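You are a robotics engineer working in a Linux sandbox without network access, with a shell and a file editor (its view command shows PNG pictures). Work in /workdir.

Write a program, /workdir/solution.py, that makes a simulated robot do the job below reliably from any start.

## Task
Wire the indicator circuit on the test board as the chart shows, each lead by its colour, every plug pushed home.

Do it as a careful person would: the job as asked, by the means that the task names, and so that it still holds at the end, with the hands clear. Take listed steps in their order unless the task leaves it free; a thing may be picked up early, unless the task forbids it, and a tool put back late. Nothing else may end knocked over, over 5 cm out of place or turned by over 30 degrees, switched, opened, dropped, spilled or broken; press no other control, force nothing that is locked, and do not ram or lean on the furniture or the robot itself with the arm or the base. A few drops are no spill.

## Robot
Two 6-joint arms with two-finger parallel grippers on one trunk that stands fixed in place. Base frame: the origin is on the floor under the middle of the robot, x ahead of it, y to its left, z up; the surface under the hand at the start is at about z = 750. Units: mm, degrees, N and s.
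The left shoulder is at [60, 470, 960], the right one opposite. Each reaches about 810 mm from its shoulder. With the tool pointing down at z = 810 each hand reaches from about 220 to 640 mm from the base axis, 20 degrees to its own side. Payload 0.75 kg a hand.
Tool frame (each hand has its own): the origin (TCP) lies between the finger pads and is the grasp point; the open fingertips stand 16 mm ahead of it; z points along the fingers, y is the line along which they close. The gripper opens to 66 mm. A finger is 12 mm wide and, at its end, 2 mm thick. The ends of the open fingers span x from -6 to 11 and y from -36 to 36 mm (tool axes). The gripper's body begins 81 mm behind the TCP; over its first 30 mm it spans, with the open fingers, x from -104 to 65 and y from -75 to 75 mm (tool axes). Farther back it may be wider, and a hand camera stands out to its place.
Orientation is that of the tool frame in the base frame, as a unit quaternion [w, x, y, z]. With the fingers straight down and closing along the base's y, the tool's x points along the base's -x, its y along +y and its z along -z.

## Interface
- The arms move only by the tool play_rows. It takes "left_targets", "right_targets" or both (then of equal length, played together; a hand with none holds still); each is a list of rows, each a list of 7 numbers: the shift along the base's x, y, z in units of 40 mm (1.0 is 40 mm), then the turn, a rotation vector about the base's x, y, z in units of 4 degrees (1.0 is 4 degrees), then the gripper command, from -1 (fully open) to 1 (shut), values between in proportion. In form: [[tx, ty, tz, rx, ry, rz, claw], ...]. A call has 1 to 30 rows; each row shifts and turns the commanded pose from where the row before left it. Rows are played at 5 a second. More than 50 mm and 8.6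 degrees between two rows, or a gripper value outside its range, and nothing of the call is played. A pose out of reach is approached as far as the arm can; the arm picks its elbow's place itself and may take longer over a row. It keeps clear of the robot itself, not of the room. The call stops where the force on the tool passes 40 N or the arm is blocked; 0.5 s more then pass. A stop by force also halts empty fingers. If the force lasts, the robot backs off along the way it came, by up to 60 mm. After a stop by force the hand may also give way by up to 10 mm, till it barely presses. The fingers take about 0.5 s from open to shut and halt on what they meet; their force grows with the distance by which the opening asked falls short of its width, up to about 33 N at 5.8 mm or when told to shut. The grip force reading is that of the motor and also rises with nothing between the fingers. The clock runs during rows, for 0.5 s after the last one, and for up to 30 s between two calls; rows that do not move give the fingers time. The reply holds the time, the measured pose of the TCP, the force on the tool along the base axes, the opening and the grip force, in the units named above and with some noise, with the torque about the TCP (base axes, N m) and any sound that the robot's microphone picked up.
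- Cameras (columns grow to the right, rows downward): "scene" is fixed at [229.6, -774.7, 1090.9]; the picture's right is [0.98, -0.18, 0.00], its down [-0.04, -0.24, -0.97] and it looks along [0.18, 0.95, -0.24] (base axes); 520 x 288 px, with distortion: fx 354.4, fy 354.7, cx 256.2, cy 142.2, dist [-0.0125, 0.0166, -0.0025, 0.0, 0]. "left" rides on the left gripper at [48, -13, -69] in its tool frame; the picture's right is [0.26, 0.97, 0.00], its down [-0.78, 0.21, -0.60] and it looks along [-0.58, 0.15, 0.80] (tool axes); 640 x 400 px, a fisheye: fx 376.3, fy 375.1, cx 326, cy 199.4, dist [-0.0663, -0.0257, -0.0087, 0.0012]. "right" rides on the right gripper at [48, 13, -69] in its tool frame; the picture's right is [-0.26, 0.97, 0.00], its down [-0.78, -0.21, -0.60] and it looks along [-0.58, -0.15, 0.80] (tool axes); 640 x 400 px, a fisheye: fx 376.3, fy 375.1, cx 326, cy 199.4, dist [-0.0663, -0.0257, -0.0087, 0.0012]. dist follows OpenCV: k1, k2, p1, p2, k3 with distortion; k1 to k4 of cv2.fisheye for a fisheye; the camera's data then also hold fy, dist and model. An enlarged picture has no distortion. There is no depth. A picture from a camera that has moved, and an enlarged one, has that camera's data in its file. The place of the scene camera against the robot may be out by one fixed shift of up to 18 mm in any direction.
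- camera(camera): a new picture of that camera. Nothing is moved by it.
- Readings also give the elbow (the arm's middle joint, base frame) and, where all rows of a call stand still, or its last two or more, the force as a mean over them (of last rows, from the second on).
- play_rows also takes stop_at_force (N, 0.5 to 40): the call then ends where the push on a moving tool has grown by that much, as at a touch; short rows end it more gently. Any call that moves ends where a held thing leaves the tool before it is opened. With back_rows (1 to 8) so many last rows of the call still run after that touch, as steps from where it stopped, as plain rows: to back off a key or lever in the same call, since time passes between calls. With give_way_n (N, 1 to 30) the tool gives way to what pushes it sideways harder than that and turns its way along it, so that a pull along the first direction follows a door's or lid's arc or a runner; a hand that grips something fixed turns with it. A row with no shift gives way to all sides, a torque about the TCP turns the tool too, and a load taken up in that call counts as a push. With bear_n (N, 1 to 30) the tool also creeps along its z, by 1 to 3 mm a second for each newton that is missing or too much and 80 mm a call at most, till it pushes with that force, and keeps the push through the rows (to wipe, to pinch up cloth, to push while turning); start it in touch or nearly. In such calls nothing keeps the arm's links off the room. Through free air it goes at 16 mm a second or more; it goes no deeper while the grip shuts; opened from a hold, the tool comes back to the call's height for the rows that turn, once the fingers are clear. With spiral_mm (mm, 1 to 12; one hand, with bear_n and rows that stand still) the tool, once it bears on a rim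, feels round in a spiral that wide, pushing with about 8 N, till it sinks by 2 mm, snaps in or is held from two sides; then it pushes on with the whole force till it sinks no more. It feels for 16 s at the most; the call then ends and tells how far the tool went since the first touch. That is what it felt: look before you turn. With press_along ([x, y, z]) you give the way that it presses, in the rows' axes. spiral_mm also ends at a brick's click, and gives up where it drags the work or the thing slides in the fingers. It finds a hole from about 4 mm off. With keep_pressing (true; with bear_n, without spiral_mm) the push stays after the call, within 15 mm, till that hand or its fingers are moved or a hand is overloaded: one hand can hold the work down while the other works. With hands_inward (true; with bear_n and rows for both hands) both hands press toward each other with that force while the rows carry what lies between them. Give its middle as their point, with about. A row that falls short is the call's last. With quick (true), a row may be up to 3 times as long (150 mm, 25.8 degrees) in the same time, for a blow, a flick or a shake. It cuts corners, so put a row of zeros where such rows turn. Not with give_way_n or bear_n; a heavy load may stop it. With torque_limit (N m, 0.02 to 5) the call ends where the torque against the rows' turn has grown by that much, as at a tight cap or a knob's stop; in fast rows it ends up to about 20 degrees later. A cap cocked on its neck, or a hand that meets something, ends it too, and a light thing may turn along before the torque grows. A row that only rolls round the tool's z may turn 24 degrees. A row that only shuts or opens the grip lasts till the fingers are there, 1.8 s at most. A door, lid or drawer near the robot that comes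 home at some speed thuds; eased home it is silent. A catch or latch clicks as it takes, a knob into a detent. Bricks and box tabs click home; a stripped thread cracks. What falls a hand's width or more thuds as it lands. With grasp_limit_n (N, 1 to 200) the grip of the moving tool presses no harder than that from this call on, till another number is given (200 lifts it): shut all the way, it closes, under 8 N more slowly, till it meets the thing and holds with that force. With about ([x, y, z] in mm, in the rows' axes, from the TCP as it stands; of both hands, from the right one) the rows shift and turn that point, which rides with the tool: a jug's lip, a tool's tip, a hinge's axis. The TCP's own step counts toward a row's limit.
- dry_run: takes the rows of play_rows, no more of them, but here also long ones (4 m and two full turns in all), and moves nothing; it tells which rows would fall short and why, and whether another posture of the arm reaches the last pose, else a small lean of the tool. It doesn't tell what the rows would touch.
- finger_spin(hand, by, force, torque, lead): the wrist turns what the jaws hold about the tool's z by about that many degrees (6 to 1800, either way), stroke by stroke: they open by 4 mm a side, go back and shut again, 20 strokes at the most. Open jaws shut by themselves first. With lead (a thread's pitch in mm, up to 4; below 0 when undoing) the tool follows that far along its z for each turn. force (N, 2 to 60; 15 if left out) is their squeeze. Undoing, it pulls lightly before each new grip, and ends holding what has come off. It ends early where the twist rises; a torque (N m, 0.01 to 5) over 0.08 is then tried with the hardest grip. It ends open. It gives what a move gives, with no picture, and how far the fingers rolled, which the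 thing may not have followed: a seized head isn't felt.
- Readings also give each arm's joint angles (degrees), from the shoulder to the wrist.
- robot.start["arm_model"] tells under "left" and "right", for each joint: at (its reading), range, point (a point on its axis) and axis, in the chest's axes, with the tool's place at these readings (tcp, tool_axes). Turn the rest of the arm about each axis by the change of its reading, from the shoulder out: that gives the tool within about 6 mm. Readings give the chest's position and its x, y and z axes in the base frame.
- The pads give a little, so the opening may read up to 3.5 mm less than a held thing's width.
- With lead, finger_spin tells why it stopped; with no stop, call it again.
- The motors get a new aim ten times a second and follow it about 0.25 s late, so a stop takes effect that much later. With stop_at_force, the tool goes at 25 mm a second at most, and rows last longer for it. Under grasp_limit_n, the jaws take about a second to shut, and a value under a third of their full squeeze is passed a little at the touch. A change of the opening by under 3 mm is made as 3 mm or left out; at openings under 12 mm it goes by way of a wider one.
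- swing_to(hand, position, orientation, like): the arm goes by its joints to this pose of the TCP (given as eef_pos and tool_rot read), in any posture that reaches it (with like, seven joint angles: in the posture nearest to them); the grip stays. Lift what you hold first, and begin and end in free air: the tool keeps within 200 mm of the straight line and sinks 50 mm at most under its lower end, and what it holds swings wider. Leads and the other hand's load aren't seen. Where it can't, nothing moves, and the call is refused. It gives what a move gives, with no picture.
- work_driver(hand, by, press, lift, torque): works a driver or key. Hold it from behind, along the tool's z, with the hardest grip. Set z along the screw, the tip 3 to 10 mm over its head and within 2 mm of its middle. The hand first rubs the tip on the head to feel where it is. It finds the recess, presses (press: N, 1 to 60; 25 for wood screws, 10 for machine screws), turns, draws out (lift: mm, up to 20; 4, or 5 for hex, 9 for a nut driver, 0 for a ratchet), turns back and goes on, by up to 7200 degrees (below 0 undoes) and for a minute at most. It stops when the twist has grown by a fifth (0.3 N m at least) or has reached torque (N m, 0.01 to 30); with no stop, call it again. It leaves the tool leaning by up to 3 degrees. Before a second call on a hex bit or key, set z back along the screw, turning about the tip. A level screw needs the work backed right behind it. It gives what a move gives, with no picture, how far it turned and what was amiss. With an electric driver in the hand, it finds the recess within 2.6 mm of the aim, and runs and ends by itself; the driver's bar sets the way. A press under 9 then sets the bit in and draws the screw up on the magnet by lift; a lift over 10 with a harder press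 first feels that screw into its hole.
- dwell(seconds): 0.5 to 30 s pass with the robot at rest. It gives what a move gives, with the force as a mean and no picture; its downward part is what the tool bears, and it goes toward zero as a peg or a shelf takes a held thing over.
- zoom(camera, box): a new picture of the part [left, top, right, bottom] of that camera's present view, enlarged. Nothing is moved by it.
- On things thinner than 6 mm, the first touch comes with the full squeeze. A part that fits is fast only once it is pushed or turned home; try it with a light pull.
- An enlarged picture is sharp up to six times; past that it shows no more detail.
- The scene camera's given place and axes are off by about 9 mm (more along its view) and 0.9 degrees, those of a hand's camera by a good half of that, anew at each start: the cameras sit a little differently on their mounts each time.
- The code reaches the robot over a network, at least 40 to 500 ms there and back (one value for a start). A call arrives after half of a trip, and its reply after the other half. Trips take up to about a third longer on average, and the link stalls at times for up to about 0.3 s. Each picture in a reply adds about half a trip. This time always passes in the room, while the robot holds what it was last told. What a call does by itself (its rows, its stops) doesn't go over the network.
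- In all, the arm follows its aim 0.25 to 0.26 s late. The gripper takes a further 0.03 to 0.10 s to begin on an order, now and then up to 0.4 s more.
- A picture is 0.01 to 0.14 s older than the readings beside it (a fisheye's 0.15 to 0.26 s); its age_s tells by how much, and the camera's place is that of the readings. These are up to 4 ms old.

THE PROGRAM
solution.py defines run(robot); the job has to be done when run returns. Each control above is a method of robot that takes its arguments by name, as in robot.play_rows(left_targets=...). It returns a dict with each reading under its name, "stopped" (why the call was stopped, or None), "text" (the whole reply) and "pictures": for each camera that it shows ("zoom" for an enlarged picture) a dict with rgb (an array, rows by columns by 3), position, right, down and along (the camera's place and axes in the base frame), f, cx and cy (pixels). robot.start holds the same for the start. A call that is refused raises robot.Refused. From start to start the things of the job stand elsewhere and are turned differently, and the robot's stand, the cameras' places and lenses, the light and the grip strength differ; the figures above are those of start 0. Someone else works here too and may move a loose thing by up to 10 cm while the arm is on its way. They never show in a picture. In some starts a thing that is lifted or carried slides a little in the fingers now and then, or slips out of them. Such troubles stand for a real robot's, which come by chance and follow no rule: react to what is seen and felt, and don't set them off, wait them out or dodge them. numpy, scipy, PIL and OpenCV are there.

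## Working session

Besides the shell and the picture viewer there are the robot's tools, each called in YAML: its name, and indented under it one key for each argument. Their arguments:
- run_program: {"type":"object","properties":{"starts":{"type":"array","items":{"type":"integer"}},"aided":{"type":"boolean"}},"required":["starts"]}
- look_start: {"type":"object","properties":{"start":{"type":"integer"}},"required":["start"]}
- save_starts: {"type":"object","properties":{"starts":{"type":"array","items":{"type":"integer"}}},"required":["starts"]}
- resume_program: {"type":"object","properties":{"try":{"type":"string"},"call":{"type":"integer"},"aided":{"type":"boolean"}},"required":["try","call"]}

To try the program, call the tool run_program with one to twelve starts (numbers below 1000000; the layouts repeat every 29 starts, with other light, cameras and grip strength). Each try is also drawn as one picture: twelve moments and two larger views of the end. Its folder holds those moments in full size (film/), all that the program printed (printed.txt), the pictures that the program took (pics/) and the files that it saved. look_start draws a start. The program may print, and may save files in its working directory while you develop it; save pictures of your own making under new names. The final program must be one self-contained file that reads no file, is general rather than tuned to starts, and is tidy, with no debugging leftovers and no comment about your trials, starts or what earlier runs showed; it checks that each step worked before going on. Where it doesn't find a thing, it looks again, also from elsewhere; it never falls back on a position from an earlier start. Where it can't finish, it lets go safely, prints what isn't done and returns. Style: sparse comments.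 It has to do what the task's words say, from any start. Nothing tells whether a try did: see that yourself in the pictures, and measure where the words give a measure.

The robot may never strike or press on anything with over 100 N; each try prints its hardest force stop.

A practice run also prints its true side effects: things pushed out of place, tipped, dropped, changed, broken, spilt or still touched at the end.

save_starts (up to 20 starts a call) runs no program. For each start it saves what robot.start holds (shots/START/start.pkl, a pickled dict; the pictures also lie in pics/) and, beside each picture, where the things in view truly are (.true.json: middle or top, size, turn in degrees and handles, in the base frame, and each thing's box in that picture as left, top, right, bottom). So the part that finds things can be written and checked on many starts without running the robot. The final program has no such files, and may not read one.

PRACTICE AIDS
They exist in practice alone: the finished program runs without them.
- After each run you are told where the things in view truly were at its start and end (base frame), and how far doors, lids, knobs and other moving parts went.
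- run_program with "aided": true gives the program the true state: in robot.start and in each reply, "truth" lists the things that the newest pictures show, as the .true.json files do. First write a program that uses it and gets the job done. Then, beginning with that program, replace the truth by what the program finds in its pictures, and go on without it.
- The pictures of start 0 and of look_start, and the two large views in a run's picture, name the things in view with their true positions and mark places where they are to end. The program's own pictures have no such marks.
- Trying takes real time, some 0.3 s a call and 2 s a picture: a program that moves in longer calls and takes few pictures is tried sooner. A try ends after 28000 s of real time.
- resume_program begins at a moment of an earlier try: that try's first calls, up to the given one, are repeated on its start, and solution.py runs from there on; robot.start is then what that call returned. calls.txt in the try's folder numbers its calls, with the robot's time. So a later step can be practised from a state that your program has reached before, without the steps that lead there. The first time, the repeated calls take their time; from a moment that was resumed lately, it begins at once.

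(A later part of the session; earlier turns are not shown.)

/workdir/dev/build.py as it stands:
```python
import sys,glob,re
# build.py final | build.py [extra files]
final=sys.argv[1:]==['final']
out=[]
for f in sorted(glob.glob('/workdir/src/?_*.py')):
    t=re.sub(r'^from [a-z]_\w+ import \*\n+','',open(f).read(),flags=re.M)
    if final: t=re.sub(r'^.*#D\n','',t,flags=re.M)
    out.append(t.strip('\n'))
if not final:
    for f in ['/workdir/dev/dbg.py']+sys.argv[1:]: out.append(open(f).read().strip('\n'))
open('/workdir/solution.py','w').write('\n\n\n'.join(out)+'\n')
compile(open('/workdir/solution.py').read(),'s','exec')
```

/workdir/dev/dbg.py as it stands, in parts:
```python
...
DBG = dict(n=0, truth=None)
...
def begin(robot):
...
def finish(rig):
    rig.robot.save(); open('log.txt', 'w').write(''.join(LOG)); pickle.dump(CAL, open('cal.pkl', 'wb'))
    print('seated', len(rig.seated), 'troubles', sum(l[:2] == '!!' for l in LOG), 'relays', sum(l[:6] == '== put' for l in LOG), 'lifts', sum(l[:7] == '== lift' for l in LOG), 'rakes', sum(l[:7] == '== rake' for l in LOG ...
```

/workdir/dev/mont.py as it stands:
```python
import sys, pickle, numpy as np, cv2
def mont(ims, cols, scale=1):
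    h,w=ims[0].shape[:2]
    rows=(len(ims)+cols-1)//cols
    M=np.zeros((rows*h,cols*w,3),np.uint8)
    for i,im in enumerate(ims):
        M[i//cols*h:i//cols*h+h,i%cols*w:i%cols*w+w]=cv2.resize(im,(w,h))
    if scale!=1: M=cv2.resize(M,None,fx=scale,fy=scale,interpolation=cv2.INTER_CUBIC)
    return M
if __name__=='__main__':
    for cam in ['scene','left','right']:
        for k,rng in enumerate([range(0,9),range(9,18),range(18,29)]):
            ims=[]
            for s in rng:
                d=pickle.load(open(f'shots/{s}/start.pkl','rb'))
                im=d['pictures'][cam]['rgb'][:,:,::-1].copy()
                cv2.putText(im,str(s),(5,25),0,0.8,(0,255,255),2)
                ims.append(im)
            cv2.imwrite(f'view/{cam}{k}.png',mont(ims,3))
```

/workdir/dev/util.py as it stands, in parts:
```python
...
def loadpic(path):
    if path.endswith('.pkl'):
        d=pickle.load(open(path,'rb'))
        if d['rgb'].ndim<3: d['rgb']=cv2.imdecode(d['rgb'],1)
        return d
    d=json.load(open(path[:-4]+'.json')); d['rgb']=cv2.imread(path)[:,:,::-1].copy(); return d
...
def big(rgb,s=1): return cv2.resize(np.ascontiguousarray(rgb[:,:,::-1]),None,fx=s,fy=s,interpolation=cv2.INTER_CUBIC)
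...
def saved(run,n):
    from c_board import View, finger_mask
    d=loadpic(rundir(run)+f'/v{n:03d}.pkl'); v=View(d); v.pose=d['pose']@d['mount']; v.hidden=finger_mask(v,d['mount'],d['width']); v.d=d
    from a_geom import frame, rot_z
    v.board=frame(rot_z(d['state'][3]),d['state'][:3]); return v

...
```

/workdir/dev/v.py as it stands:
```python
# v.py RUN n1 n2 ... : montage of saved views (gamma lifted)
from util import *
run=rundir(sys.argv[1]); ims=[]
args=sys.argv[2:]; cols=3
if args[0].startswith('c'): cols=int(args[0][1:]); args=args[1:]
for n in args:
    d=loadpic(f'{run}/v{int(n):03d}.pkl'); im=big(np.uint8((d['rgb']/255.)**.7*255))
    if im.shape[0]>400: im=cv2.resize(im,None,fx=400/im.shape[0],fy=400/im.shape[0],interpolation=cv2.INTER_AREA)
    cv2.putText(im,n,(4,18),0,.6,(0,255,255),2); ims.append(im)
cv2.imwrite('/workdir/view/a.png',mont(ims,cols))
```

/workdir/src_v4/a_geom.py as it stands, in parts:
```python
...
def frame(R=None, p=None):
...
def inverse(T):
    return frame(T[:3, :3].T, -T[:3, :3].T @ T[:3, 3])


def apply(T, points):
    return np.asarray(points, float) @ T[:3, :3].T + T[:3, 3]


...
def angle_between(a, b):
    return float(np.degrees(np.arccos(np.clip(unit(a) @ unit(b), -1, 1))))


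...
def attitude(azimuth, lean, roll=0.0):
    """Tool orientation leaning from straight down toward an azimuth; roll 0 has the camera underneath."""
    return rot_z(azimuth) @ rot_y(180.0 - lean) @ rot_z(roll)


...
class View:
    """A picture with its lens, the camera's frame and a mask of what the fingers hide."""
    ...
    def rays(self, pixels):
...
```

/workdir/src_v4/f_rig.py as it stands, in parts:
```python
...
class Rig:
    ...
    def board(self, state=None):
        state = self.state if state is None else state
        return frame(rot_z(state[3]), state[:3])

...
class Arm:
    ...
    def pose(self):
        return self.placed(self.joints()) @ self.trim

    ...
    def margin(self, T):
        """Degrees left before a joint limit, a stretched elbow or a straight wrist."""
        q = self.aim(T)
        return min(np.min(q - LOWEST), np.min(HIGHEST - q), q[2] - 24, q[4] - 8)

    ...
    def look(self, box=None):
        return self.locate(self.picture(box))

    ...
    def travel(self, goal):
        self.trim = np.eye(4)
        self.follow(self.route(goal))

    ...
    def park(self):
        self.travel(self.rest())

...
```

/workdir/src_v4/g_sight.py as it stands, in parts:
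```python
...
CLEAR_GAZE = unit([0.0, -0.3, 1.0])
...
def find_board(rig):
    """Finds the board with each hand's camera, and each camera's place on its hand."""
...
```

View /workdir/view/a.png

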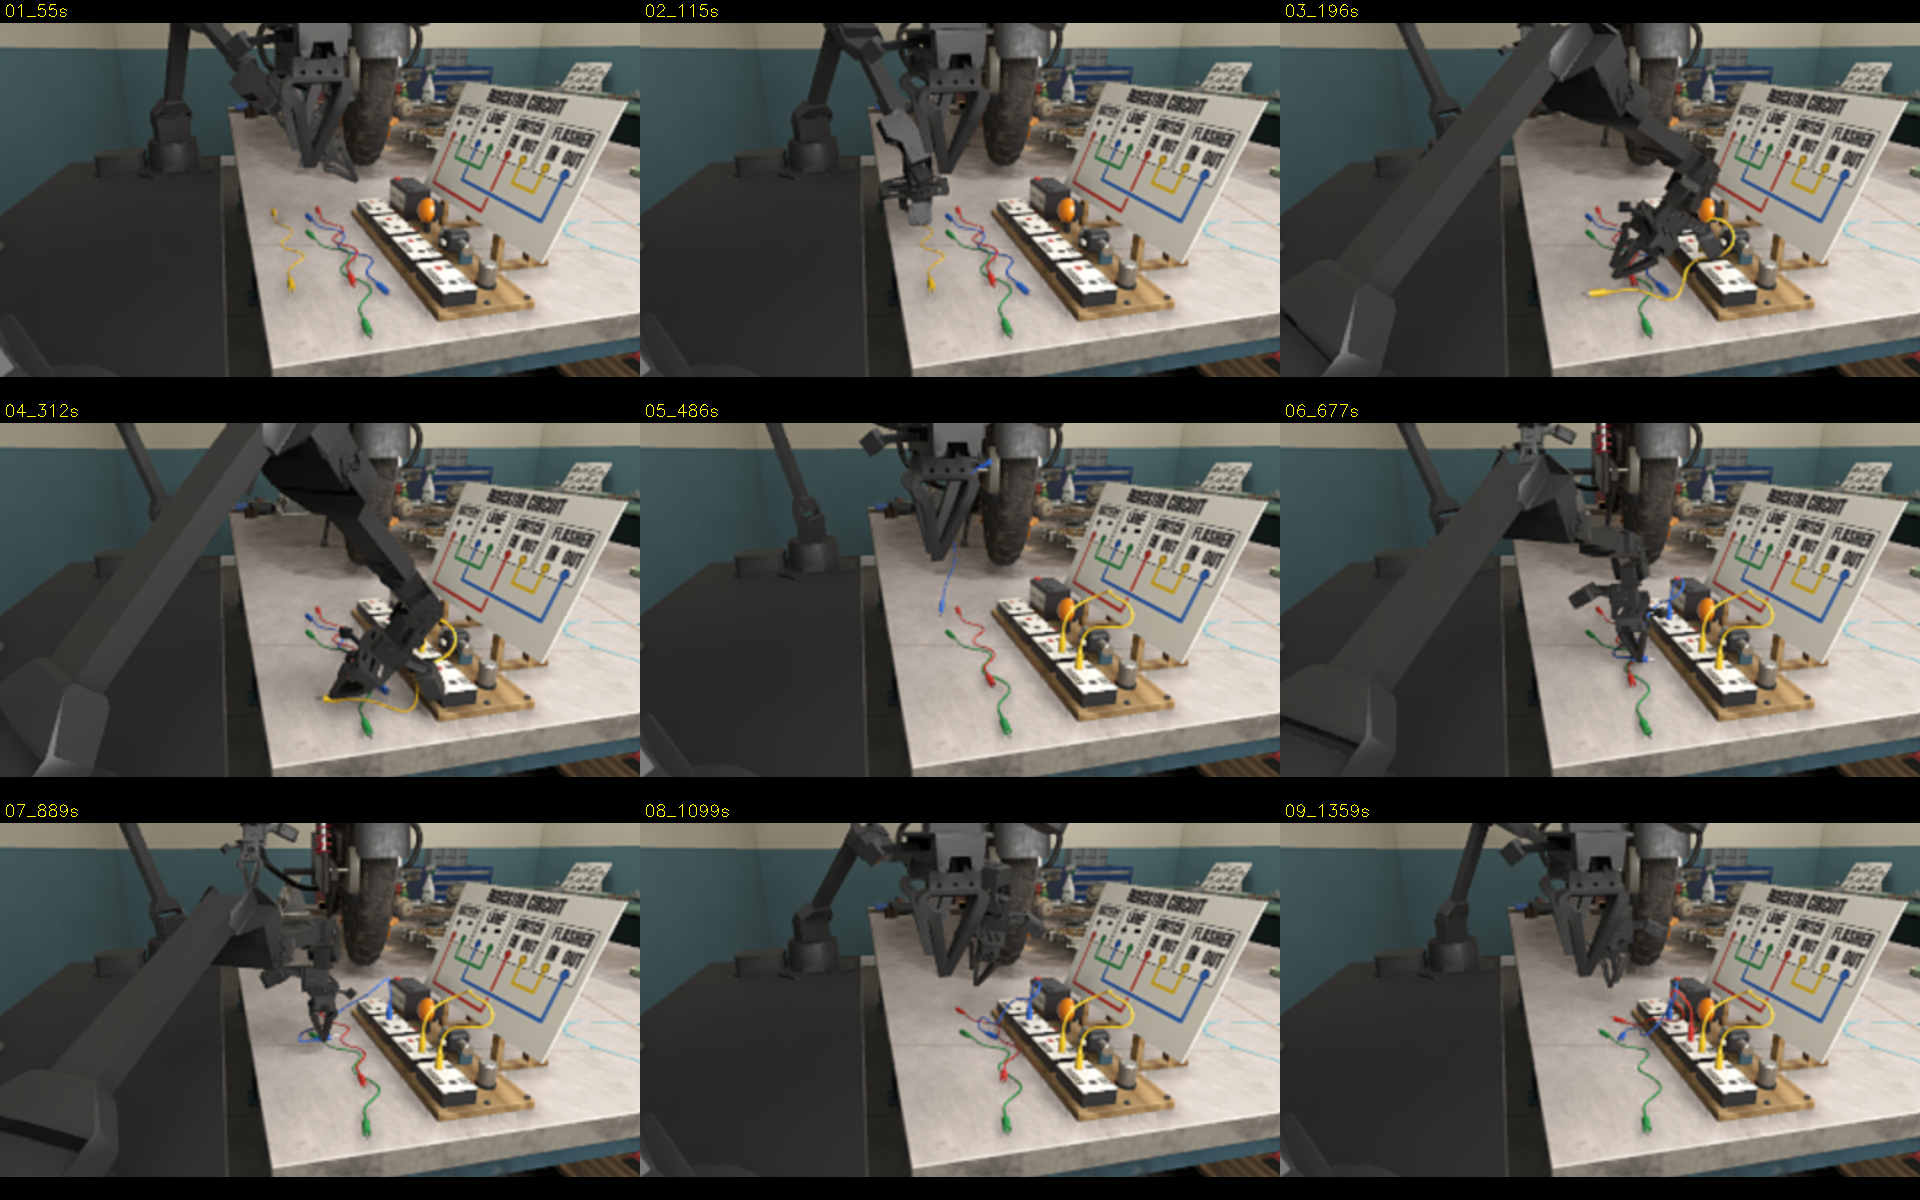

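```bash
cd /workdir && cat > dev/x10.py <<'E'
def run(robot):
    rig = begin(robot)
    find_board(rig)
    R, L = rig.arms
    print(rig.state[:4])
    def aimed(arm, eye, target):
        best = None
        for az in range(-90, 91, 10):
            for lean in range(10, 125, 5):
                for roll in (0, 180):
                    T = frame(attitude(az, lean, roll)); C = T @ arm.mount
                    T[:3, 3] = eye - C[:3, 3]
                    a = angle_between(C[:3, :3] @ CLEAR_GAZE, np.array(target) - eye)
                    if (best is None or a < best[0]) and arm.margin(T) > 5: best = a, T
        return best[1]
    y = rig.state[1]
    for eye, target in (([280, y + 150, 1100], [560, y + 600, 1080]), ([250, y + 380, 1000], [560, y + 600, 1080]), ([400, y + 0, 1150], [560, y + 600, 1080]),
                        ([300, y + 150, 1250], [560, y + 550, 1200]), ([460, y + 60, 1000], [560, y + 550, 1050])):
        T = aimed(L, np.array(eye, float), target)
        L.travel(T); L.look(); print(DBG['n'], L.pose()[:3, 3])
    L.park()
    R.travel(frame(attitude(-30, 0), [300, -620, 1000]))
    robot.camera(camera='scene')
    robot.zoom(camera='scene', box=[170, 0, 370, 130])
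    finish(rig)
E
python3 dev/build.py dev/x10.py
```

```text
(no output)
```

run_program:
  starts: [3]
  aided: true

```text
start 3: the program ran to its end; ended at 86 s after 26 calls; force stops 0; side effects: none; picture: runs/037_start3/film.png
truly, at the start (base frame, mm): red lead middle [416.0, 104.0, 754.0]; red plug middle [408.0, 281.0, 756.0], turned 1.0 degrees; red plug middle [392.0, -71.0, 757.0], turned 23.0 degrees; yellow lead middle [307.0, 114.0, 753.0]; yellow plug middle [298.0, 294.0, 756.0], turned 5.0 degrees; yellow plug middle [286.0, -64.0, 756.0], turned -10.0 degrees; blue lead middle [421.0, 69.0, 753.0]; blue plug middle [377.0, 241.0, 756.0], turned 11.0 degrees; blue plug middle [434.0, -108.0, 756.0], turned 5.0 degrees; green lead middle [394.0, -31.0, 753.0]; green plug middle [359.0, 141.0, 756.0], turned 14.0 degrees; green plug middle [373.0, -205.0, 756.0], turned -7.0 degrees
truly, at the end (base frame, mm): red lead middle [416.0, 104.0, 754.0]; red plug middle [408.0, 281.0, 756.0], turned 1.0 degrees; red plug middle [392.0, -71.0, 757.0], turned 23.0 degrees; yellow lead middle [307.0, 114.0, 753.0]; yellow plug middle [298.0, 294.0, 756.0], turned 5.0 degrees; yellow plug middle [286.0, -64.0, 756.0], turned -10.0 degrees; blue lead middle [421.0, 69.0, 753.0]; blue plug middle [377.0, 241.0, 756.0], turned 11.0 degrees; blue plug middle [434.0, -108.0, 756.0], turned 5.0 degrees; green lead middle [394.0, -31.0, 753.0]; green plug middle [359.0, 141.0, 756.0], turned 14.0 degrees; green plug middle [373.0, -205.0, 756.0], turned -7.0 degrees
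truly, parts that move: rear wheel turns from 0 (shut) to 360 (open) degrees: 0 at the start, 0 to 0 on the way, 0 at the end
[510.38  17.8  792.98   1.61]
5 [ 318.43  228.96 1114.79]
6 [ 316.23  434.87 1001.1 ]
7 [ 454.54   53.29 1160.43]
8 [ 335.38  228.8  1265.02]
9 [ 484.24  150.89 1003.69]
seated 0 troubles 0 relays 0 lifts 0 rakes 0 regrips 0 calls 24
```

```bash
cd /workdir/dev && ls ../runs/037_start3/pics; python3 - <<'E'
from util import *
ims=[]
for n in range(5,10):
    v=saved('37/3',n); im=big(np.uint8((v.rgb/255.)**.6*255),1.5); cv2.putText(im,str(n),(4,18),0,.6,(0,255,255),2); ims.append(im)
f=sorted(glob.glob('/workdir/runs/037_start3/pics/*zoom.png'))[-1]; im=cv2.imread(f); ims.append(cv2.resize(np.uint8((im/255.)**.7*255),(960,600)))
cv2.imwrite('/workdir/view/a.png',mont(ims,2))
E
```

```text
000_left.json
000_left.png
000_right.json
000_right.png
000_scene.json
000_scene.png
004_right.json
004_right.png
007_right.json
007_right.png
010_left.json
010_left.png
013_left.json
013_left.png
018_left.json
018_left.png
022_left.json
022_left.png
026_left.json
026_left.png
029_left.json
029_left.png
032_left.json
032_left.png
037_scene.json
037_scene.png
038_zoom.json
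038_zoom.png
```

View /workdir/view/a.png

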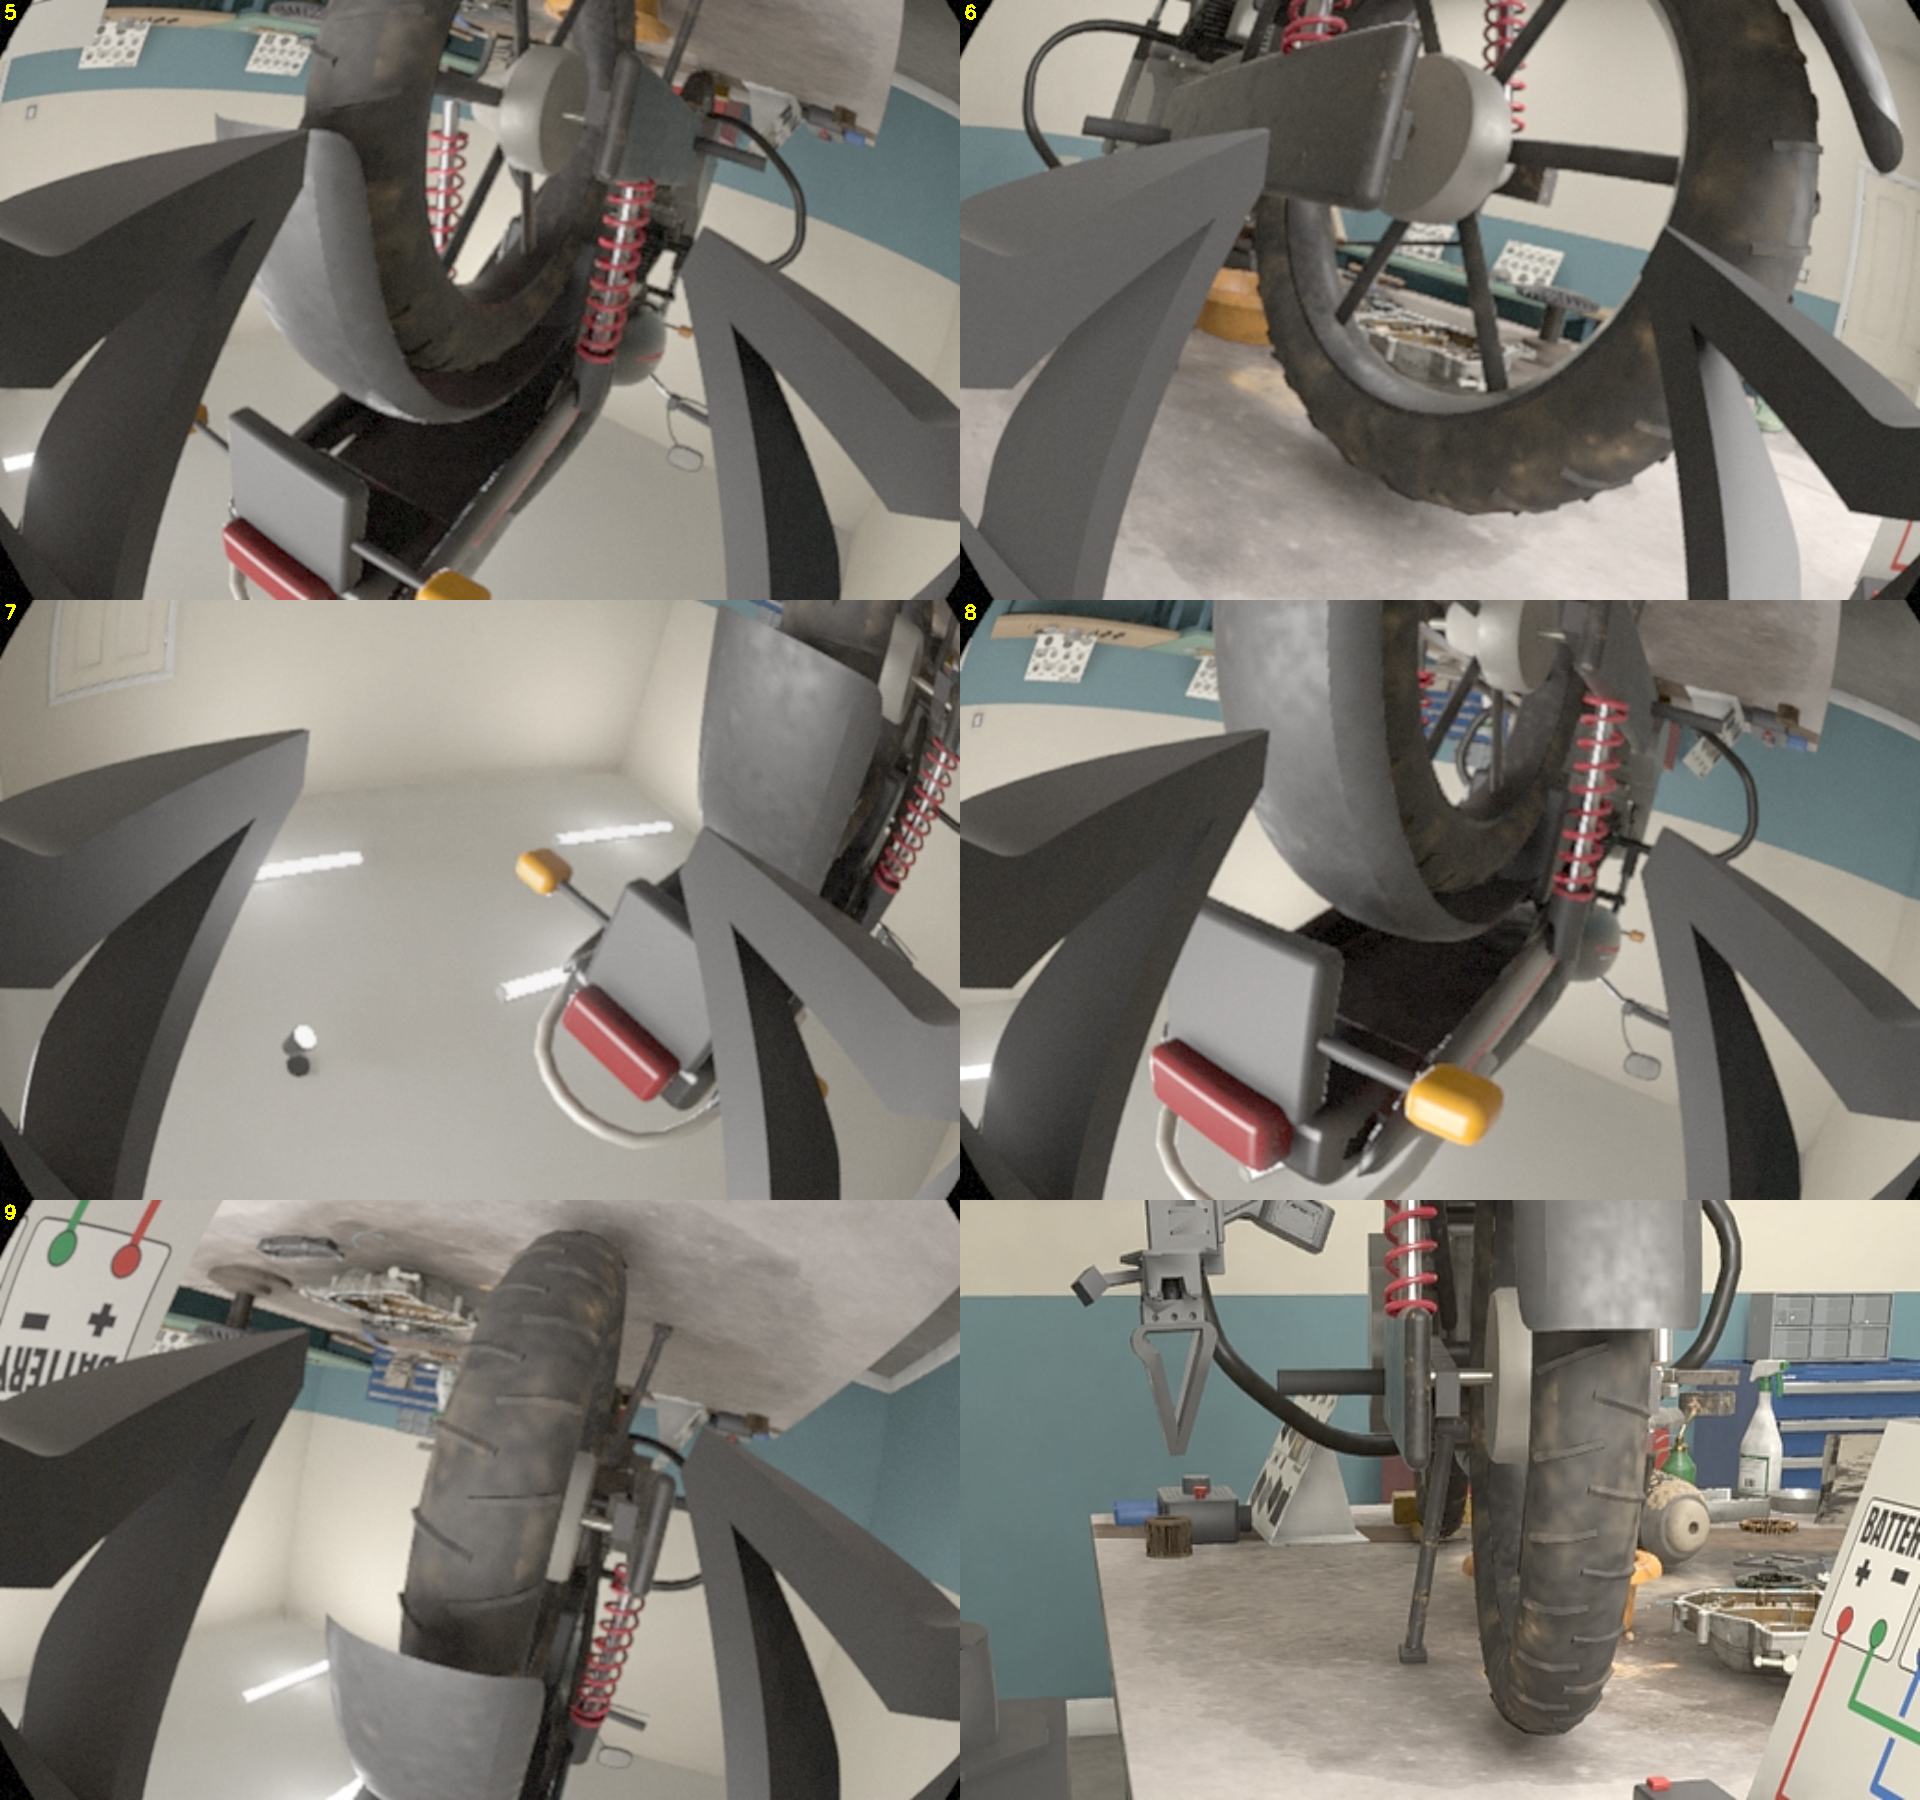

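```bash
cd /workdir/dev && python3 - <<'E'
from util import *
from a_geom import *
V={n:saved('37/3',n) for n in range(5,10)}
z=View(loadpic('/workdir/runs/037_start3/pics/038_zoom.png')); V['z']=z; print(z.size)
def tri(name,obs):
    A=np.zeros((3,3)); b=np.zeros(3); L=[]
    for n,(u,v) in obs.items():
        px=np.array([u,v])/1.5 if n!='z' else np.array([u/960,v/600])*z.size
        d=V[n].pose[:3,:3]@V[n].rays(px); o=V[n].pose[:3,3]; M=np.eye(3)-np.outer(d,d); A+=M; b+=M@o; L.append((M,o))
    p=np.linalg.solve(A,b); print(name,p.round(),'board',apply(inverse(V[9].board),p).round(),[round(np.linalg.norm(M@(p-o)),1) for M,o in L])
tri('guard near corner',{9:(543,483),7:(880,85),5:(358,150),6:(930,168)})
tri('guard near corner z',{9:(543,483),7:(880,85),'z':(560,128)})
tri('guard far corner',{9:(328,415),5:(215,115),7:(716,15)})
tri('swing top',{5:(610,178),6:(455,28),9:(637,395)})
tri('swing bottom',{5:(628,55),6:(410,208),9:(662,275)})
tri('indicator',{5:(453,592),8:(495,505)})
tri('plate low near',{5:(362,488),8:(375,355)})
tri('plate low far',{5:(238,410),7:(637,280)})
tri('peg',{5:(765,163),6:(127,125),'z':(318,182)})
print(V[9].board[:3,3])
E
```

```text
[520 289]
guard near corner [ 509.  345. 1108.] board [  7. 327. 315.] [np.float64(4.5), np.float64(11.7), np.float64(18.6), np.float64(11.1)]
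guard near corner z [ 521.  342. 1119.] board [ 19. 324. 326.] [np.float64(15.3), np.float64(19.0), np.float64(30.2)]
guard far corner [ 640.  333. 1116.] board [138. 311. 323.] [np.float64(4.2), np.float64(3.0), np.float64(6.7)]
swing top [ 484.  614. 1116.] board [-10. 597. 323.] [np.float64(6.0), np.float64(8.5), np.float64(8.7)]
swing bottom [ 494.  617. 1002.] board [  1. 600. 209.] [np.float64(3.5), np.float64(10.9), np.float64(9.8)]
indicator [ 427.  445. 1441.] board [-71. 429. 648.] [np.float64(1.8), np.float64(1.8)]
plate low near [ 510.  407. 1365.] board [ 10. 389. 572.] [np.float64(4.9), np.float64(4.9)]
plate low far [ 661.  392. 1371.] board [161. 370. 578.] [np.float64(7.1), np.float64(7.1)]
peg [ 438. 1046. 1055.] board [ -44. 1029.  262.] [np.float64(32.9), np.float64(9.9), np.float64(40.5)]
[510.38  17.8  792.98]
```

```bash
cd /workdir && sed -n 1,14p runs/036_start26/log.txt | cut -c1-220; echo ...; grep -n -A32 '== green \[342.  85' runs/036_start26/log.txt | cut -c1-200
```

```text
== blue [408.  66. 753.] 85 2 right 0.7 32
seen 13 [408.43  64.4  757.47] [ 0.08  0.98 -0.16] 1.0 (array([405.,  65., 756.]), 90)
close 14 [408.72  64.11 756.71] [ 0.09  0.99 -0.07] 1.0
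close 15 [408.48  64.41 756.27] [0.09 1.   0.01] 1.0
close 16 [408.36  64.25 756.28] [0.09 1.   0.  ] 1.0
grasp Grasp(cost=0.0, lean=38, skew=0)
touch [10.7  8.3  7.2  6.3  6.3  6. ] [-6.3, -9.0, 9.5]
down [-0.23  1.15  2.02]
!! blue stopped in row 1 (right hand): the force on the tool passed its limit at 40 N (the readings are from after the stop); the commanded pose is now the measured one 54
plugs blue [([372.0, -287.0, 753.0], -97, 1.0), ([406.0, 66.0, 756.0], 84, 1.0)] ['g<b', 'r<b', 'r<g']
== blue [ 372. -287.  753.] -97 7 right 1.6 63
seen 19 [ 373.19 -287.96  755.89] [-0.11 -0.99 -0.07] 0.96 (array([ 369., -292.,  756.]), 90)
close 20 [ 373.15 -287.5   756.73] [-0.12 -0.99  0.  ] 0.94
close 21 [ 373.14 -286.87  756.62] [-0.12 -0.99  0.01] 0.98
...
86:== green [342.  85. 758.] 165 1 left 0.7 250
87-seen 68 [341.75  83.75 758.08] [-0.95  0.26 -0.17] 1.0 (array([336.,  82., 756.]), 90)
88-close 69 [341.98  84.39 757.52] [-0.96  0.26 -0.02] 0.88
89-close 70 [342.51  84.38 757.9 ] [-0.96  0.26 -0.  ] 0.88
90-close 71 [342.1   84.78 755.6 ] [-0.96  0.26  0.02] 0.95
91-grasp Grasp(cost=0.591715976331361, lean=38, skew=10)
92-touch [15.4 15.6 15.6 15.6] [-21.3, 13.2, 25.4]
93-down [-0.81 -2.56 11.63]
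94-!! green stopped in row 1 (left hand): the force on the tool passed its limit at 40 N (the readings are from after the stop); the commanded pose is now the measured one 270
95-plugs green [([342.0, 82.0, 757.0], 168, 1.0)] ['g<b', 'r<b', 'r<g']
96-== green [342.  82. 757.] 168 1 left 5.7 277
97-seen 73 [341.13  82.59 759.61] [-0.95  0.21 -0.23] 0.98 (array([335.,  80., 756.]), 90)
98-close 74 [341.04  83.18 758.03] [-0.98  0.21 -0.03] 0.86
99-close 75 [341.66  82.31 757.52] [-0.98  0.21 -0.  ] 0.88
100-close 76 [341.86  82.83 757.29] [-0.98  0.21  0.  ] 0.88
101-grasp Grasp(cost=0.591715976331361, lean=38, skew=10)
102-touch [14.6 14.6 14.6 14.9] [-17.7, 14.0, 25.8]
103-down [ 0.7  -0.89 10.94]
104-load? 77 0.0 [-1.3  2.9 38. ] 0.0
105-load? 78 0.0 [-1.3  2.9 38. ] 0.0
106-!! green a green plug is not properly in the fingers 298
107-plugs green [([342.0, 82.0, 756.0], 169, 1.0)] ['g<b', 'r<b', 'r<g']
108-== green [342.  82. 756.] 169 1 left 10.7 305
109-seen 80 [341.52  81.83 759.29] [-0.96  0.2  -0.19] 0.96 (array([335.,  80., 756.]), 90)
110-close 81 [341.17  82.16 758.21] [-0.98  0.19 -0.02] 0.88
111-close 82 [341.37  81.92 757.84] [-0.98  0.19 -0.01] 0.88
112-close 83 [341.75  82.08 757.34] [-0.98  0.19 -0.  ] 0.88
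113-grasp Grasp(cost=0.591715976331361, lean=38, skew=10)
114-touch [14.8 14.6 15.3 15.1] [-11.9, 5.0, 26.2]
115-down [-0.41 -0.83 11.12]
116-load? 84 0.0 [ 5.2 -6.1 37.3] 0.05
117-load? 85 0.0 [ 5.3 -6.1 37.3] 0.05
118-!! green a green plug is not properly in the fingers 326
```

```bash
cd /workdir && grep -h -E '^(touch|held|load\?)' runs/036_start{3,1,5}/log.txt | cut -c1-170 | head -120
```

```text
touch [11.1  9.1  6.4  6.4  6.3  6.4] [-0.2, -0.4, 16.9]
held 16 11.2 [-1.5 -2.4 35.8] 0.91 47
touch [11.8 11.4 10.3  9.9  9.5  8.3  8.5  8.2] [-3.3, -3.7, 15.0]
held 32 11.2 [-3.8 -6.8 38. ] 0.85 104
touch [17.6 15.8 13.  10.4 10.5 10.1  9.8] [-1.0, -0.4, 4.8]
touch [9.8 9.8 9.4 9. ] [-8.5, -8.3, 15.9]
held 34 11.4 [-3.7 -4.5 41.8] 0.74 121
touch [18.6 15.6 14.2 12.4 12.  11.2 10.5  8.6  8.6  8.5  8.5] [-3.3, -4.5, 12.4]
touch [12.3 12.5 12.2 12. ] [-19.8, -10.8, 25.9]
touch [13.6 13.4 13.4 13.2] [-2.6, -1.5, 13.2]
load? 42 10.9 [-0.6 -4.9 28.8] 0.32
held 43 10.9 [-1.1 -9.5 25.8] 0.66 166
touch [20.9 16.5 16.3 15.4 12.3 11.3 11.1 10.7 10. ] [-4.8, -2.4, 9.4]
touch [6.2 5.9 6.  5.8] [-4.8, -3.6, 6.2]
held 47 10.9 [-10.5   0.5  51.9] 0.87 190
touch [25.6 25.  25.  24.3 24.1] [-5.3, -5.5, 16.4]
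touch [15.9 10.7 10.5 10.3 10.3] [-2.6, 0.9, 10.2]
held 51 10.9 [-2.6 -8.  41.8] 0.91 209
touch [17.5 15.7 14.2 11.5 10.6 10.5  8.   7.1  7.   6.9] [-1.4, -3.1, 9.2]
touch [4.5 4.5 4.5 4.4] [-0.7, -0.4, 8.5]
held 53 10.9 [-5.  -2.6 36.4] 0.93 229
touch [11.5 10.7 11.4 11.3] [-3.1, 3.9, 2.6]
held 66 10.9 [-1.7 -8.8 36.5] 0.93 271
touch [17.  14.3 12.8  9.1  7.7  7.6  7.6  7.5] [-4.1, 4.0, 6.3]
touch [12.3 11.2  9.3  8.3  6.   5.9  5.7  5.7] [-7.9, 2.4, 17.9]
held 73 11.2 [-2.4 -2.2 36.4] 0.93 316
touch [11.8  7.7  6.5  6.4  6.2  6. ] [-6.8, -9.8, 7.3]
held 87 11.2 [-1.4 -2.3  7.6] 0.91 372
touch [24.6 19.2 19.  16.2 15.2 13.1 10.1  8.3  6.9  7.   7. ] [0.4, -1.3, 4.1]
touch [5.  4.9 5.  4.9] [-1.5, 0.9, 5.0]
held 91 11.2 [-16.    4.2  54. ] 0.85 399
touch [19.2 17.2 14.5 10.6 10.6 10.6 10.1] [0.7, 5.8, 4.7]
touch [5.8 5.3 5.4 4.9] [-3.8, -4.9, 6.1]
held 95 11.2 [-15.6   2.4  49.9] 0.84 421
touch [15.3 13.  11.3  8.8  8.8  8.7  8.6] [-2.9, -5.0, 4.8]
touch [15.7 14.5 11.2 11.4 11.2 10.8] [-7.5, -13.1, 5.4]
load? 100 0.0 [ 8.   3.  36.8] 0.03
load? 101 0.0 [ 8.2  2.8 37.6] 0.03
touch [11.6 11.2 13.6  7.3  6.6  5.4  5.6  4.1  3.9  4.1  3.9] [7.2, 8.7, 5.9]
held 116 11.2 [ -2.5  -0.7 -12.6] 0.7 507
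touch [18.1 14.3 14.2 10.9 10.8 10.5 10.6] [-6.4, -10.1, 4.8]
touch [1.5 1.2 1.2 1. ] [-2.7, -3.2, 7.5]
held 120 11.2 [-15.7  -1.7  30.3] 0.97 530
touch [17.9 12.9 11.  10.3  8.9  8.7  8.7  8.4] [3.3, 7.4, 4.8]
touch [8.2 8.  7.5 7.5] [-3.3, -4.4, 5.0]
held 124 11.2 [-14.4   1.6  57. ] 0.79 553
touch [25.  22.8 19.1 16.9 16.2 14.2 13.7 11.8 10.9 10.8 10.8] [-2.4, -5.6, 5.4]
touch [11.7 10.5  8.5  6.4  5.8  5.5  5.6] [-4.2, 4.0, 9.5]
held 147 11.2 [-2.7 -1.9 36.6] 0.92 635
touch [16.8 17.3 12.8  9.6  8.9  8.9  8.9] [-2.1, 3.5, 6.2]
touch [10.5 10.7  8.7  5.5  5.2  4.8  4.9] [3.5, -2.3, 4.8]
held 154 11.2 [-1.7  0.1 55.2] 0.92 678
touch [16.4 16.7 11.9 11.  10.2 10.2 10. ] [-6.4, 9.5, 9.9]
touch [11.9 10.8  9.1  7.2  5.7  5.6  5.6  5.5] [-6.2, 7.8, 9.3]
held 161 11.2 [-2.1 -3.2 37. ] 0.84 719
touch [10.3 10.7  8.9  6.6  4.8  4.7  4.7  4.7] [-9.7, 5.8, 16.4]
held 177 11.2 [-1.7 -0.6 -5.6] 0.75 775
touch [17.4 15.6 15.1 11.7 10.4  9.2  9.1  8.9  8.7] [-0.1, -2.3, 11.7]
touch [7.1 7.1 7.1 7.1] [12.7, -14.4, 6.6]
held 181 11.2 [-5.  -3.5 36.4] 0.94 801
touch [11.9 10.4  9.7  7.   6.3  6.2  6.2] [-7.1, -7.1, 9.6]
held 198 10.9 [-1.3 -2.7 36.7] 0.92 862
touch [17.3 15.7 12.7  9.8  9.2  9.3  8.3  8.3] [-6.4, -9.6, 5.4]
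touch [10.5  7.6  6.3  6.4  6.4] [-5.6, -9.4, 9.8]
held 215 11.2 [-2.4 -2.9 37.6] 0.93 939
touch [12.3  9.5  6.2  5.5  5.5  5.5] [-1.0, -1.1, 12.3]
held 231 11.2 [-0.9 -1.6 26.6] 0.98 991
touch [19.4 17.8 15.5 14.3 13.3 10.8  9.   8.3  8.3  8.2] [-2.9, 0.9, 13.4]
touch [4.5 4.5 4.5 4.5] [-4.1, 3.5, 14.6]
held 233 11.2 [-3.6 -1.9 29.6] 0.98 1011
touch [12.3 12.2  8.   8.4  6.7  6.7] [0.5, -0.4, 5.5]
held 247 11.2 [-1.6 -3.2 37.7] 0.83 1061
touch [9.7 9.1 8.6 7.2 6.1 6.1 5.8 5.6] [3.2, -4.0, 7.9]
held 16 11.2 [-2.2 -3.  34.3] 0.89 53
touch [11.3 10.3  7.7  7.2  7.2  7.2] [-7.7, -8.7, 10.3]
held 30 11.2 [-2.3 -3.5 34.1] 0.96 97
touch [11.2 10.3  8.2  6.1  5.1  5.2  4.9] [-4.9, 7.1, 9.1]
held 43 10.8 [-0.6 -1.1 37.5] 0.7 140
touch [10.9 10.3  7.3  6.9  6.9  6.1] [1.4, -2.5, 10.9]
held 57 11.2 [-3.7 -3.1 36.4] 0.87 190
touch [11.5 10.   8.8  7.9  7.9  7.8] [-0.5, 0.2, 11.1]
held 70 11.2 [-0.5 -3.8 34.7] 0.96 240
touch [10.3  7.4  6.1  6.1  6.1] [0.7, -0.6, 10.2]
held 84 11.2 [-2.7 -3.2 35.6] 0.85 285
touch [12.6 10.4  8.6  7.   6.4  6.3  6.2] [-4.5, 3.0, 15.6]
held 97 11.2 [-2.4 -1.3 34.8] 0.87 330
touch [12.1 12.3 11.6  9.8  8.4  7.7  7.7  7.3] [-3.1, -7.7, 11.2]
held 116 10.9 [-2.2 -3.3 36.1] 0.84 392
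touch [9.4 8.5 6.8 6.3 6.3 6.3] [-4.3, -5.1, 9.6]
held 17 10.8 [-1.4 -2.4 32.1] 0.95 50
touch [10.   9.7  6.4  6.   6.   6. ] [-6.9, 5.8, 12.4]
held 31 11.1 [-0.9 -2.3 35.7] 0.92 103
touch [10.3  8.1  6.3  6.   6.   6. ] [0.6, -4.1, 8.7]
held 44 11.1 [-3.2 -2.4 35.3] 0.92 147
touch [18.1 15.  14.6 14.6 14.1] [1.9, -1.3, 5.2]
touch [10.8 10.5 10.4 10.4] [-3.1, -6.0, 2.4]
held 63 10.8 [-2.3 -6.7 41.2] 0.86 229
touch [22.9 24.  20.4 16.1 16.3 13.8 12.6 10.3  7.2  7.1  5.5  4.7  4.6  4.5] [-2.8, -3.6, 7.7]
touch [4.7 5.2 5.2 4.8] [-0.8, -3.6, 7.5]
held 65 10.8 [-1.1 -1.5 41.7] 0.87 253
touch [12.5 10.2  7.1  6.3  6.3  6.3] [1.8, 0.3, 15.4]
held 81 11.1 [ 0.2 -3.  37. ] 0.77 308
touch [13.  12.5 12.1 11.5 11.5] [-4.0, 2.5, 21.7]
held 96 10.8 [-3.  -8.3 37. ] 0.88 380
touch [19.9 17.9 12.4 13.1 11.4  7.9  8.5  8.   7.8] [5.5, -7.2, 3.0]
touch [11.2  5.4  4.9  5.3  5.3] [-6.6, -9.4, 5.7]
held 109 11.1 [-1.3 -2.2 37.9] 0.9 446
touch [7.6 5.  2.6 2.7 2.7 2.7] [-0.7, -2.7, 9.9]
held 124 11.1 [-4.7 -2.9 36. ] 0.87 499
touch [14.9 12.3 12.1  8.1  7.9  5.9  5.9  6.   6. ] [-1.3, -0.8, 6.6]
touch [11.5  9.5  7.6  6.8  5.7  4.   4.   4.   4.1] [-7.8, 11.8, 10.8]
held 130 11.1 [-1.5 -1.2 16.6] 0.9 538
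touch [21.6 18.1 17.7 15.7 13.4 12.   8.9  8.9  8.8  8.8] [-7.6, 11.8, 13.2]
touch [5.3 5.3 5.2 5.3] [4.7, -2.2, 12.8]
held 132 11.1 [-0.7 -1.6 31.8] 0.81 559
touch [10.4  9.7  7.4  5.7  4.4  4.4  4.3  4.3] [-6.9, 7.8, 12.2]
held 152 11.1 [-2.1 -2.1 37.4] 0.95 624
touch [10.7 10.   8.8  8.   6.7  6.1  6.1  6.1] [-7.0, -5.7, 9.0]
held 166 10.8 [-2.1 -3.2 32.4] 0.83 673
touch [16.5 13.9 11.9  9.8  7.8  7.7  7.6  7.7] [-5.9, -6.8, 10.0]
```

```bash
cd /workdir && grep -n -A75 '== blue \[413. -53' runs/036_start3/log.txt | cut -c1-170 | head -56; cd dev; python3 v.py 36/3 c5 86 87 88 89 90 91 92 93 94 95 96 97 98 99 100
```

```text
128:== blue [413. -53. 756.] -102 7 right 3.6 346
129-seen 83 [411.23 -53.8  757.51] [-0.2  -0.98 -0.02] 0.88 (array([415., -52., 756.]), 90)
130-close 84 [410.95 -53.49 756.44] [-0.19 -0.98 -0.06] 0.98
131-close 85 [410.83 -53.55 756.34] [-0.19 -0.98 -0.08] 1.0
132-close 86 [410.76 -53.41 755.66] [-0.18 -0.98 -0.11] 1.0
133-grasp Grasp(cost=3.5, lean=10, skew=0)
134-touch [11.8  7.7  6.5  6.4  6.2  6. ] [-6.8, -9.8, 7.3]
135-down [1.01 0.66 1.76]
136-held 87 11.2 [-1.4 -2.3  7.6] 0.91 372
137-== regrip blue [420. -23. 756.] -27 372
138-touch [24.6 19.2 19.  16.2 15.2 13.1 10.1  8.3  6.9  7.   7. ] [0.4, -1.3, 4.1]
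139-   lean 23 [-1.3  0.9  2.4]
140-   lean 38 [-1.3  4.1  2.5]
141-close 88 [426.92 -22.78 756.68] [ 0.64 -0.77 -0.02] 0.88
142-close 89 [427.64 -22.68 756.97] [ 0.65 -0.76 -0.02] 0.88
143-close 90 [432.3  -24.8  757.02] [ 0.66 -0.75 -0.02] 0.88
144-touch [5.  4.9 5.  4.9] [-1.5, 0.9, 5.0]
145-down [-5.01  6.14  0.89]
146-held 91 11.2 [-16.    4.2  54. ] 0.85 399
147-== regrip blue [380.  -3. 756.] -27 399
148-touch [19.2 17.2 14.5 10.6 10.6 10.6 10.1] [0.7, 5.8, 4.7]
149-   lean 38 [-8.3  4.7 -0.5]
150-close 92 [383.53  -5.36 757.16] [ 0.64 -0.76 -0.05] 0.9
151-close 93 [385.85 -10.53 756.62] [ 0.61 -0.79 -0.  ] 0.9
152-close 94 [388.21 -18.23 756.77] [ 0.6  -0.8   0.03] 0.87
153-touch [5.8 5.3 5.4 4.9] [-3.8, -4.9, 6.1]
154-down [-0.03  1.53  0.95]
155-held 95 11.2 [-15.6   2.4  49.9] 0.84 421
156-== regrip blue [421.  17. 756.] -12 421
157-touch [15.3 13.  11.3  8.8  8.8  8.7  8.6] [-2.9, -5.0, 4.8]
158-   lean 38 [1.  2.1 3.9]
159-close 96 [411.03  25.07 756.99] [ 0.86 -0.51 -0.  ] 0.27
160-seen 97 [431.49  12.34 762.28] [ 0.78 -0.63  0.05] 0.79 (array([438.,  16., 760.]), 96)
161-close 97 [431.52  12.16 761.53] [ 0.77 -0.63  0.09] 0.86
162-close 98 [441.89   6.18 761.26] [ 0.8  -0.6  -0.07] 0.93
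163-close 99 [447.23   1.56 758.3 ] [ 0.64 -0.76 -0.1 ] 0.82
164-touch [15.7 14.5 11.2 11.4 11.2 10.8] [-7.5, -13.1, 5.4]
165-down [-0.36  0.36  6.64]
166-load? 100 0.0 [ 8.   3.  36.8] 0.03
167-load? 101 0.0 [ 8.2  2.8 37.6] 0.03
168-!! blue a blue plug is not properly in the fingers 447
169-plugs blue [([451.0, -1.0, 758.0], -55, 0.64)] ['g<b', 'g<r', 'g<y', 'r<b', 'r<g']
170-== blue [451.  -1. 758.] -55 7 right 7.5 470
171-seen 110 [453.32  -7.1  758.17] [ 0.54 -0.84  0.07] 0.94 (array([459.,  -4., 756.]), 90)
172-close 111 [453.45  -6.33 757.83] [ 0.55 -0.83  0.09] 0.88
173-close 112 [452.76  -5.49 758.41] [ 0.61 -0.79  0.07] 0.92
174-close 113 [450.18  -6.1  757.45] [ 0.5  -0.87  0.04] 0.88
175-close 114 [449.97  -6.32 757.77] [ 0.49 -0.87  0.07] 0.86
176-close 115 [449.42  -8.1  757.6 ] [ 0.28 -0.96  0.04] 0.88
177-grasp Grasp(cost=5.091715976331361, lean=-10, skew=-10)
178-touch [11.6 11.2 13.6  7.3  6.6  5.4  5.6  4.1  3.9  4.1  3.9] [7.2, 8.7, 5.9]
179-down [-0.1   1.09 -0.01]
180-held 116 11.2 [ -2.5  -0.7 -12.6] 0.7 507
181-== regrip blue [360.  37. 756.] -10 507
182-touch [18.1 14.3 14.2 10.9 10.8 10.5 10.6] [-6.4, -10.1, 4.8]
183-   lean 19 [-2.4 -1.4 -0.9]
```

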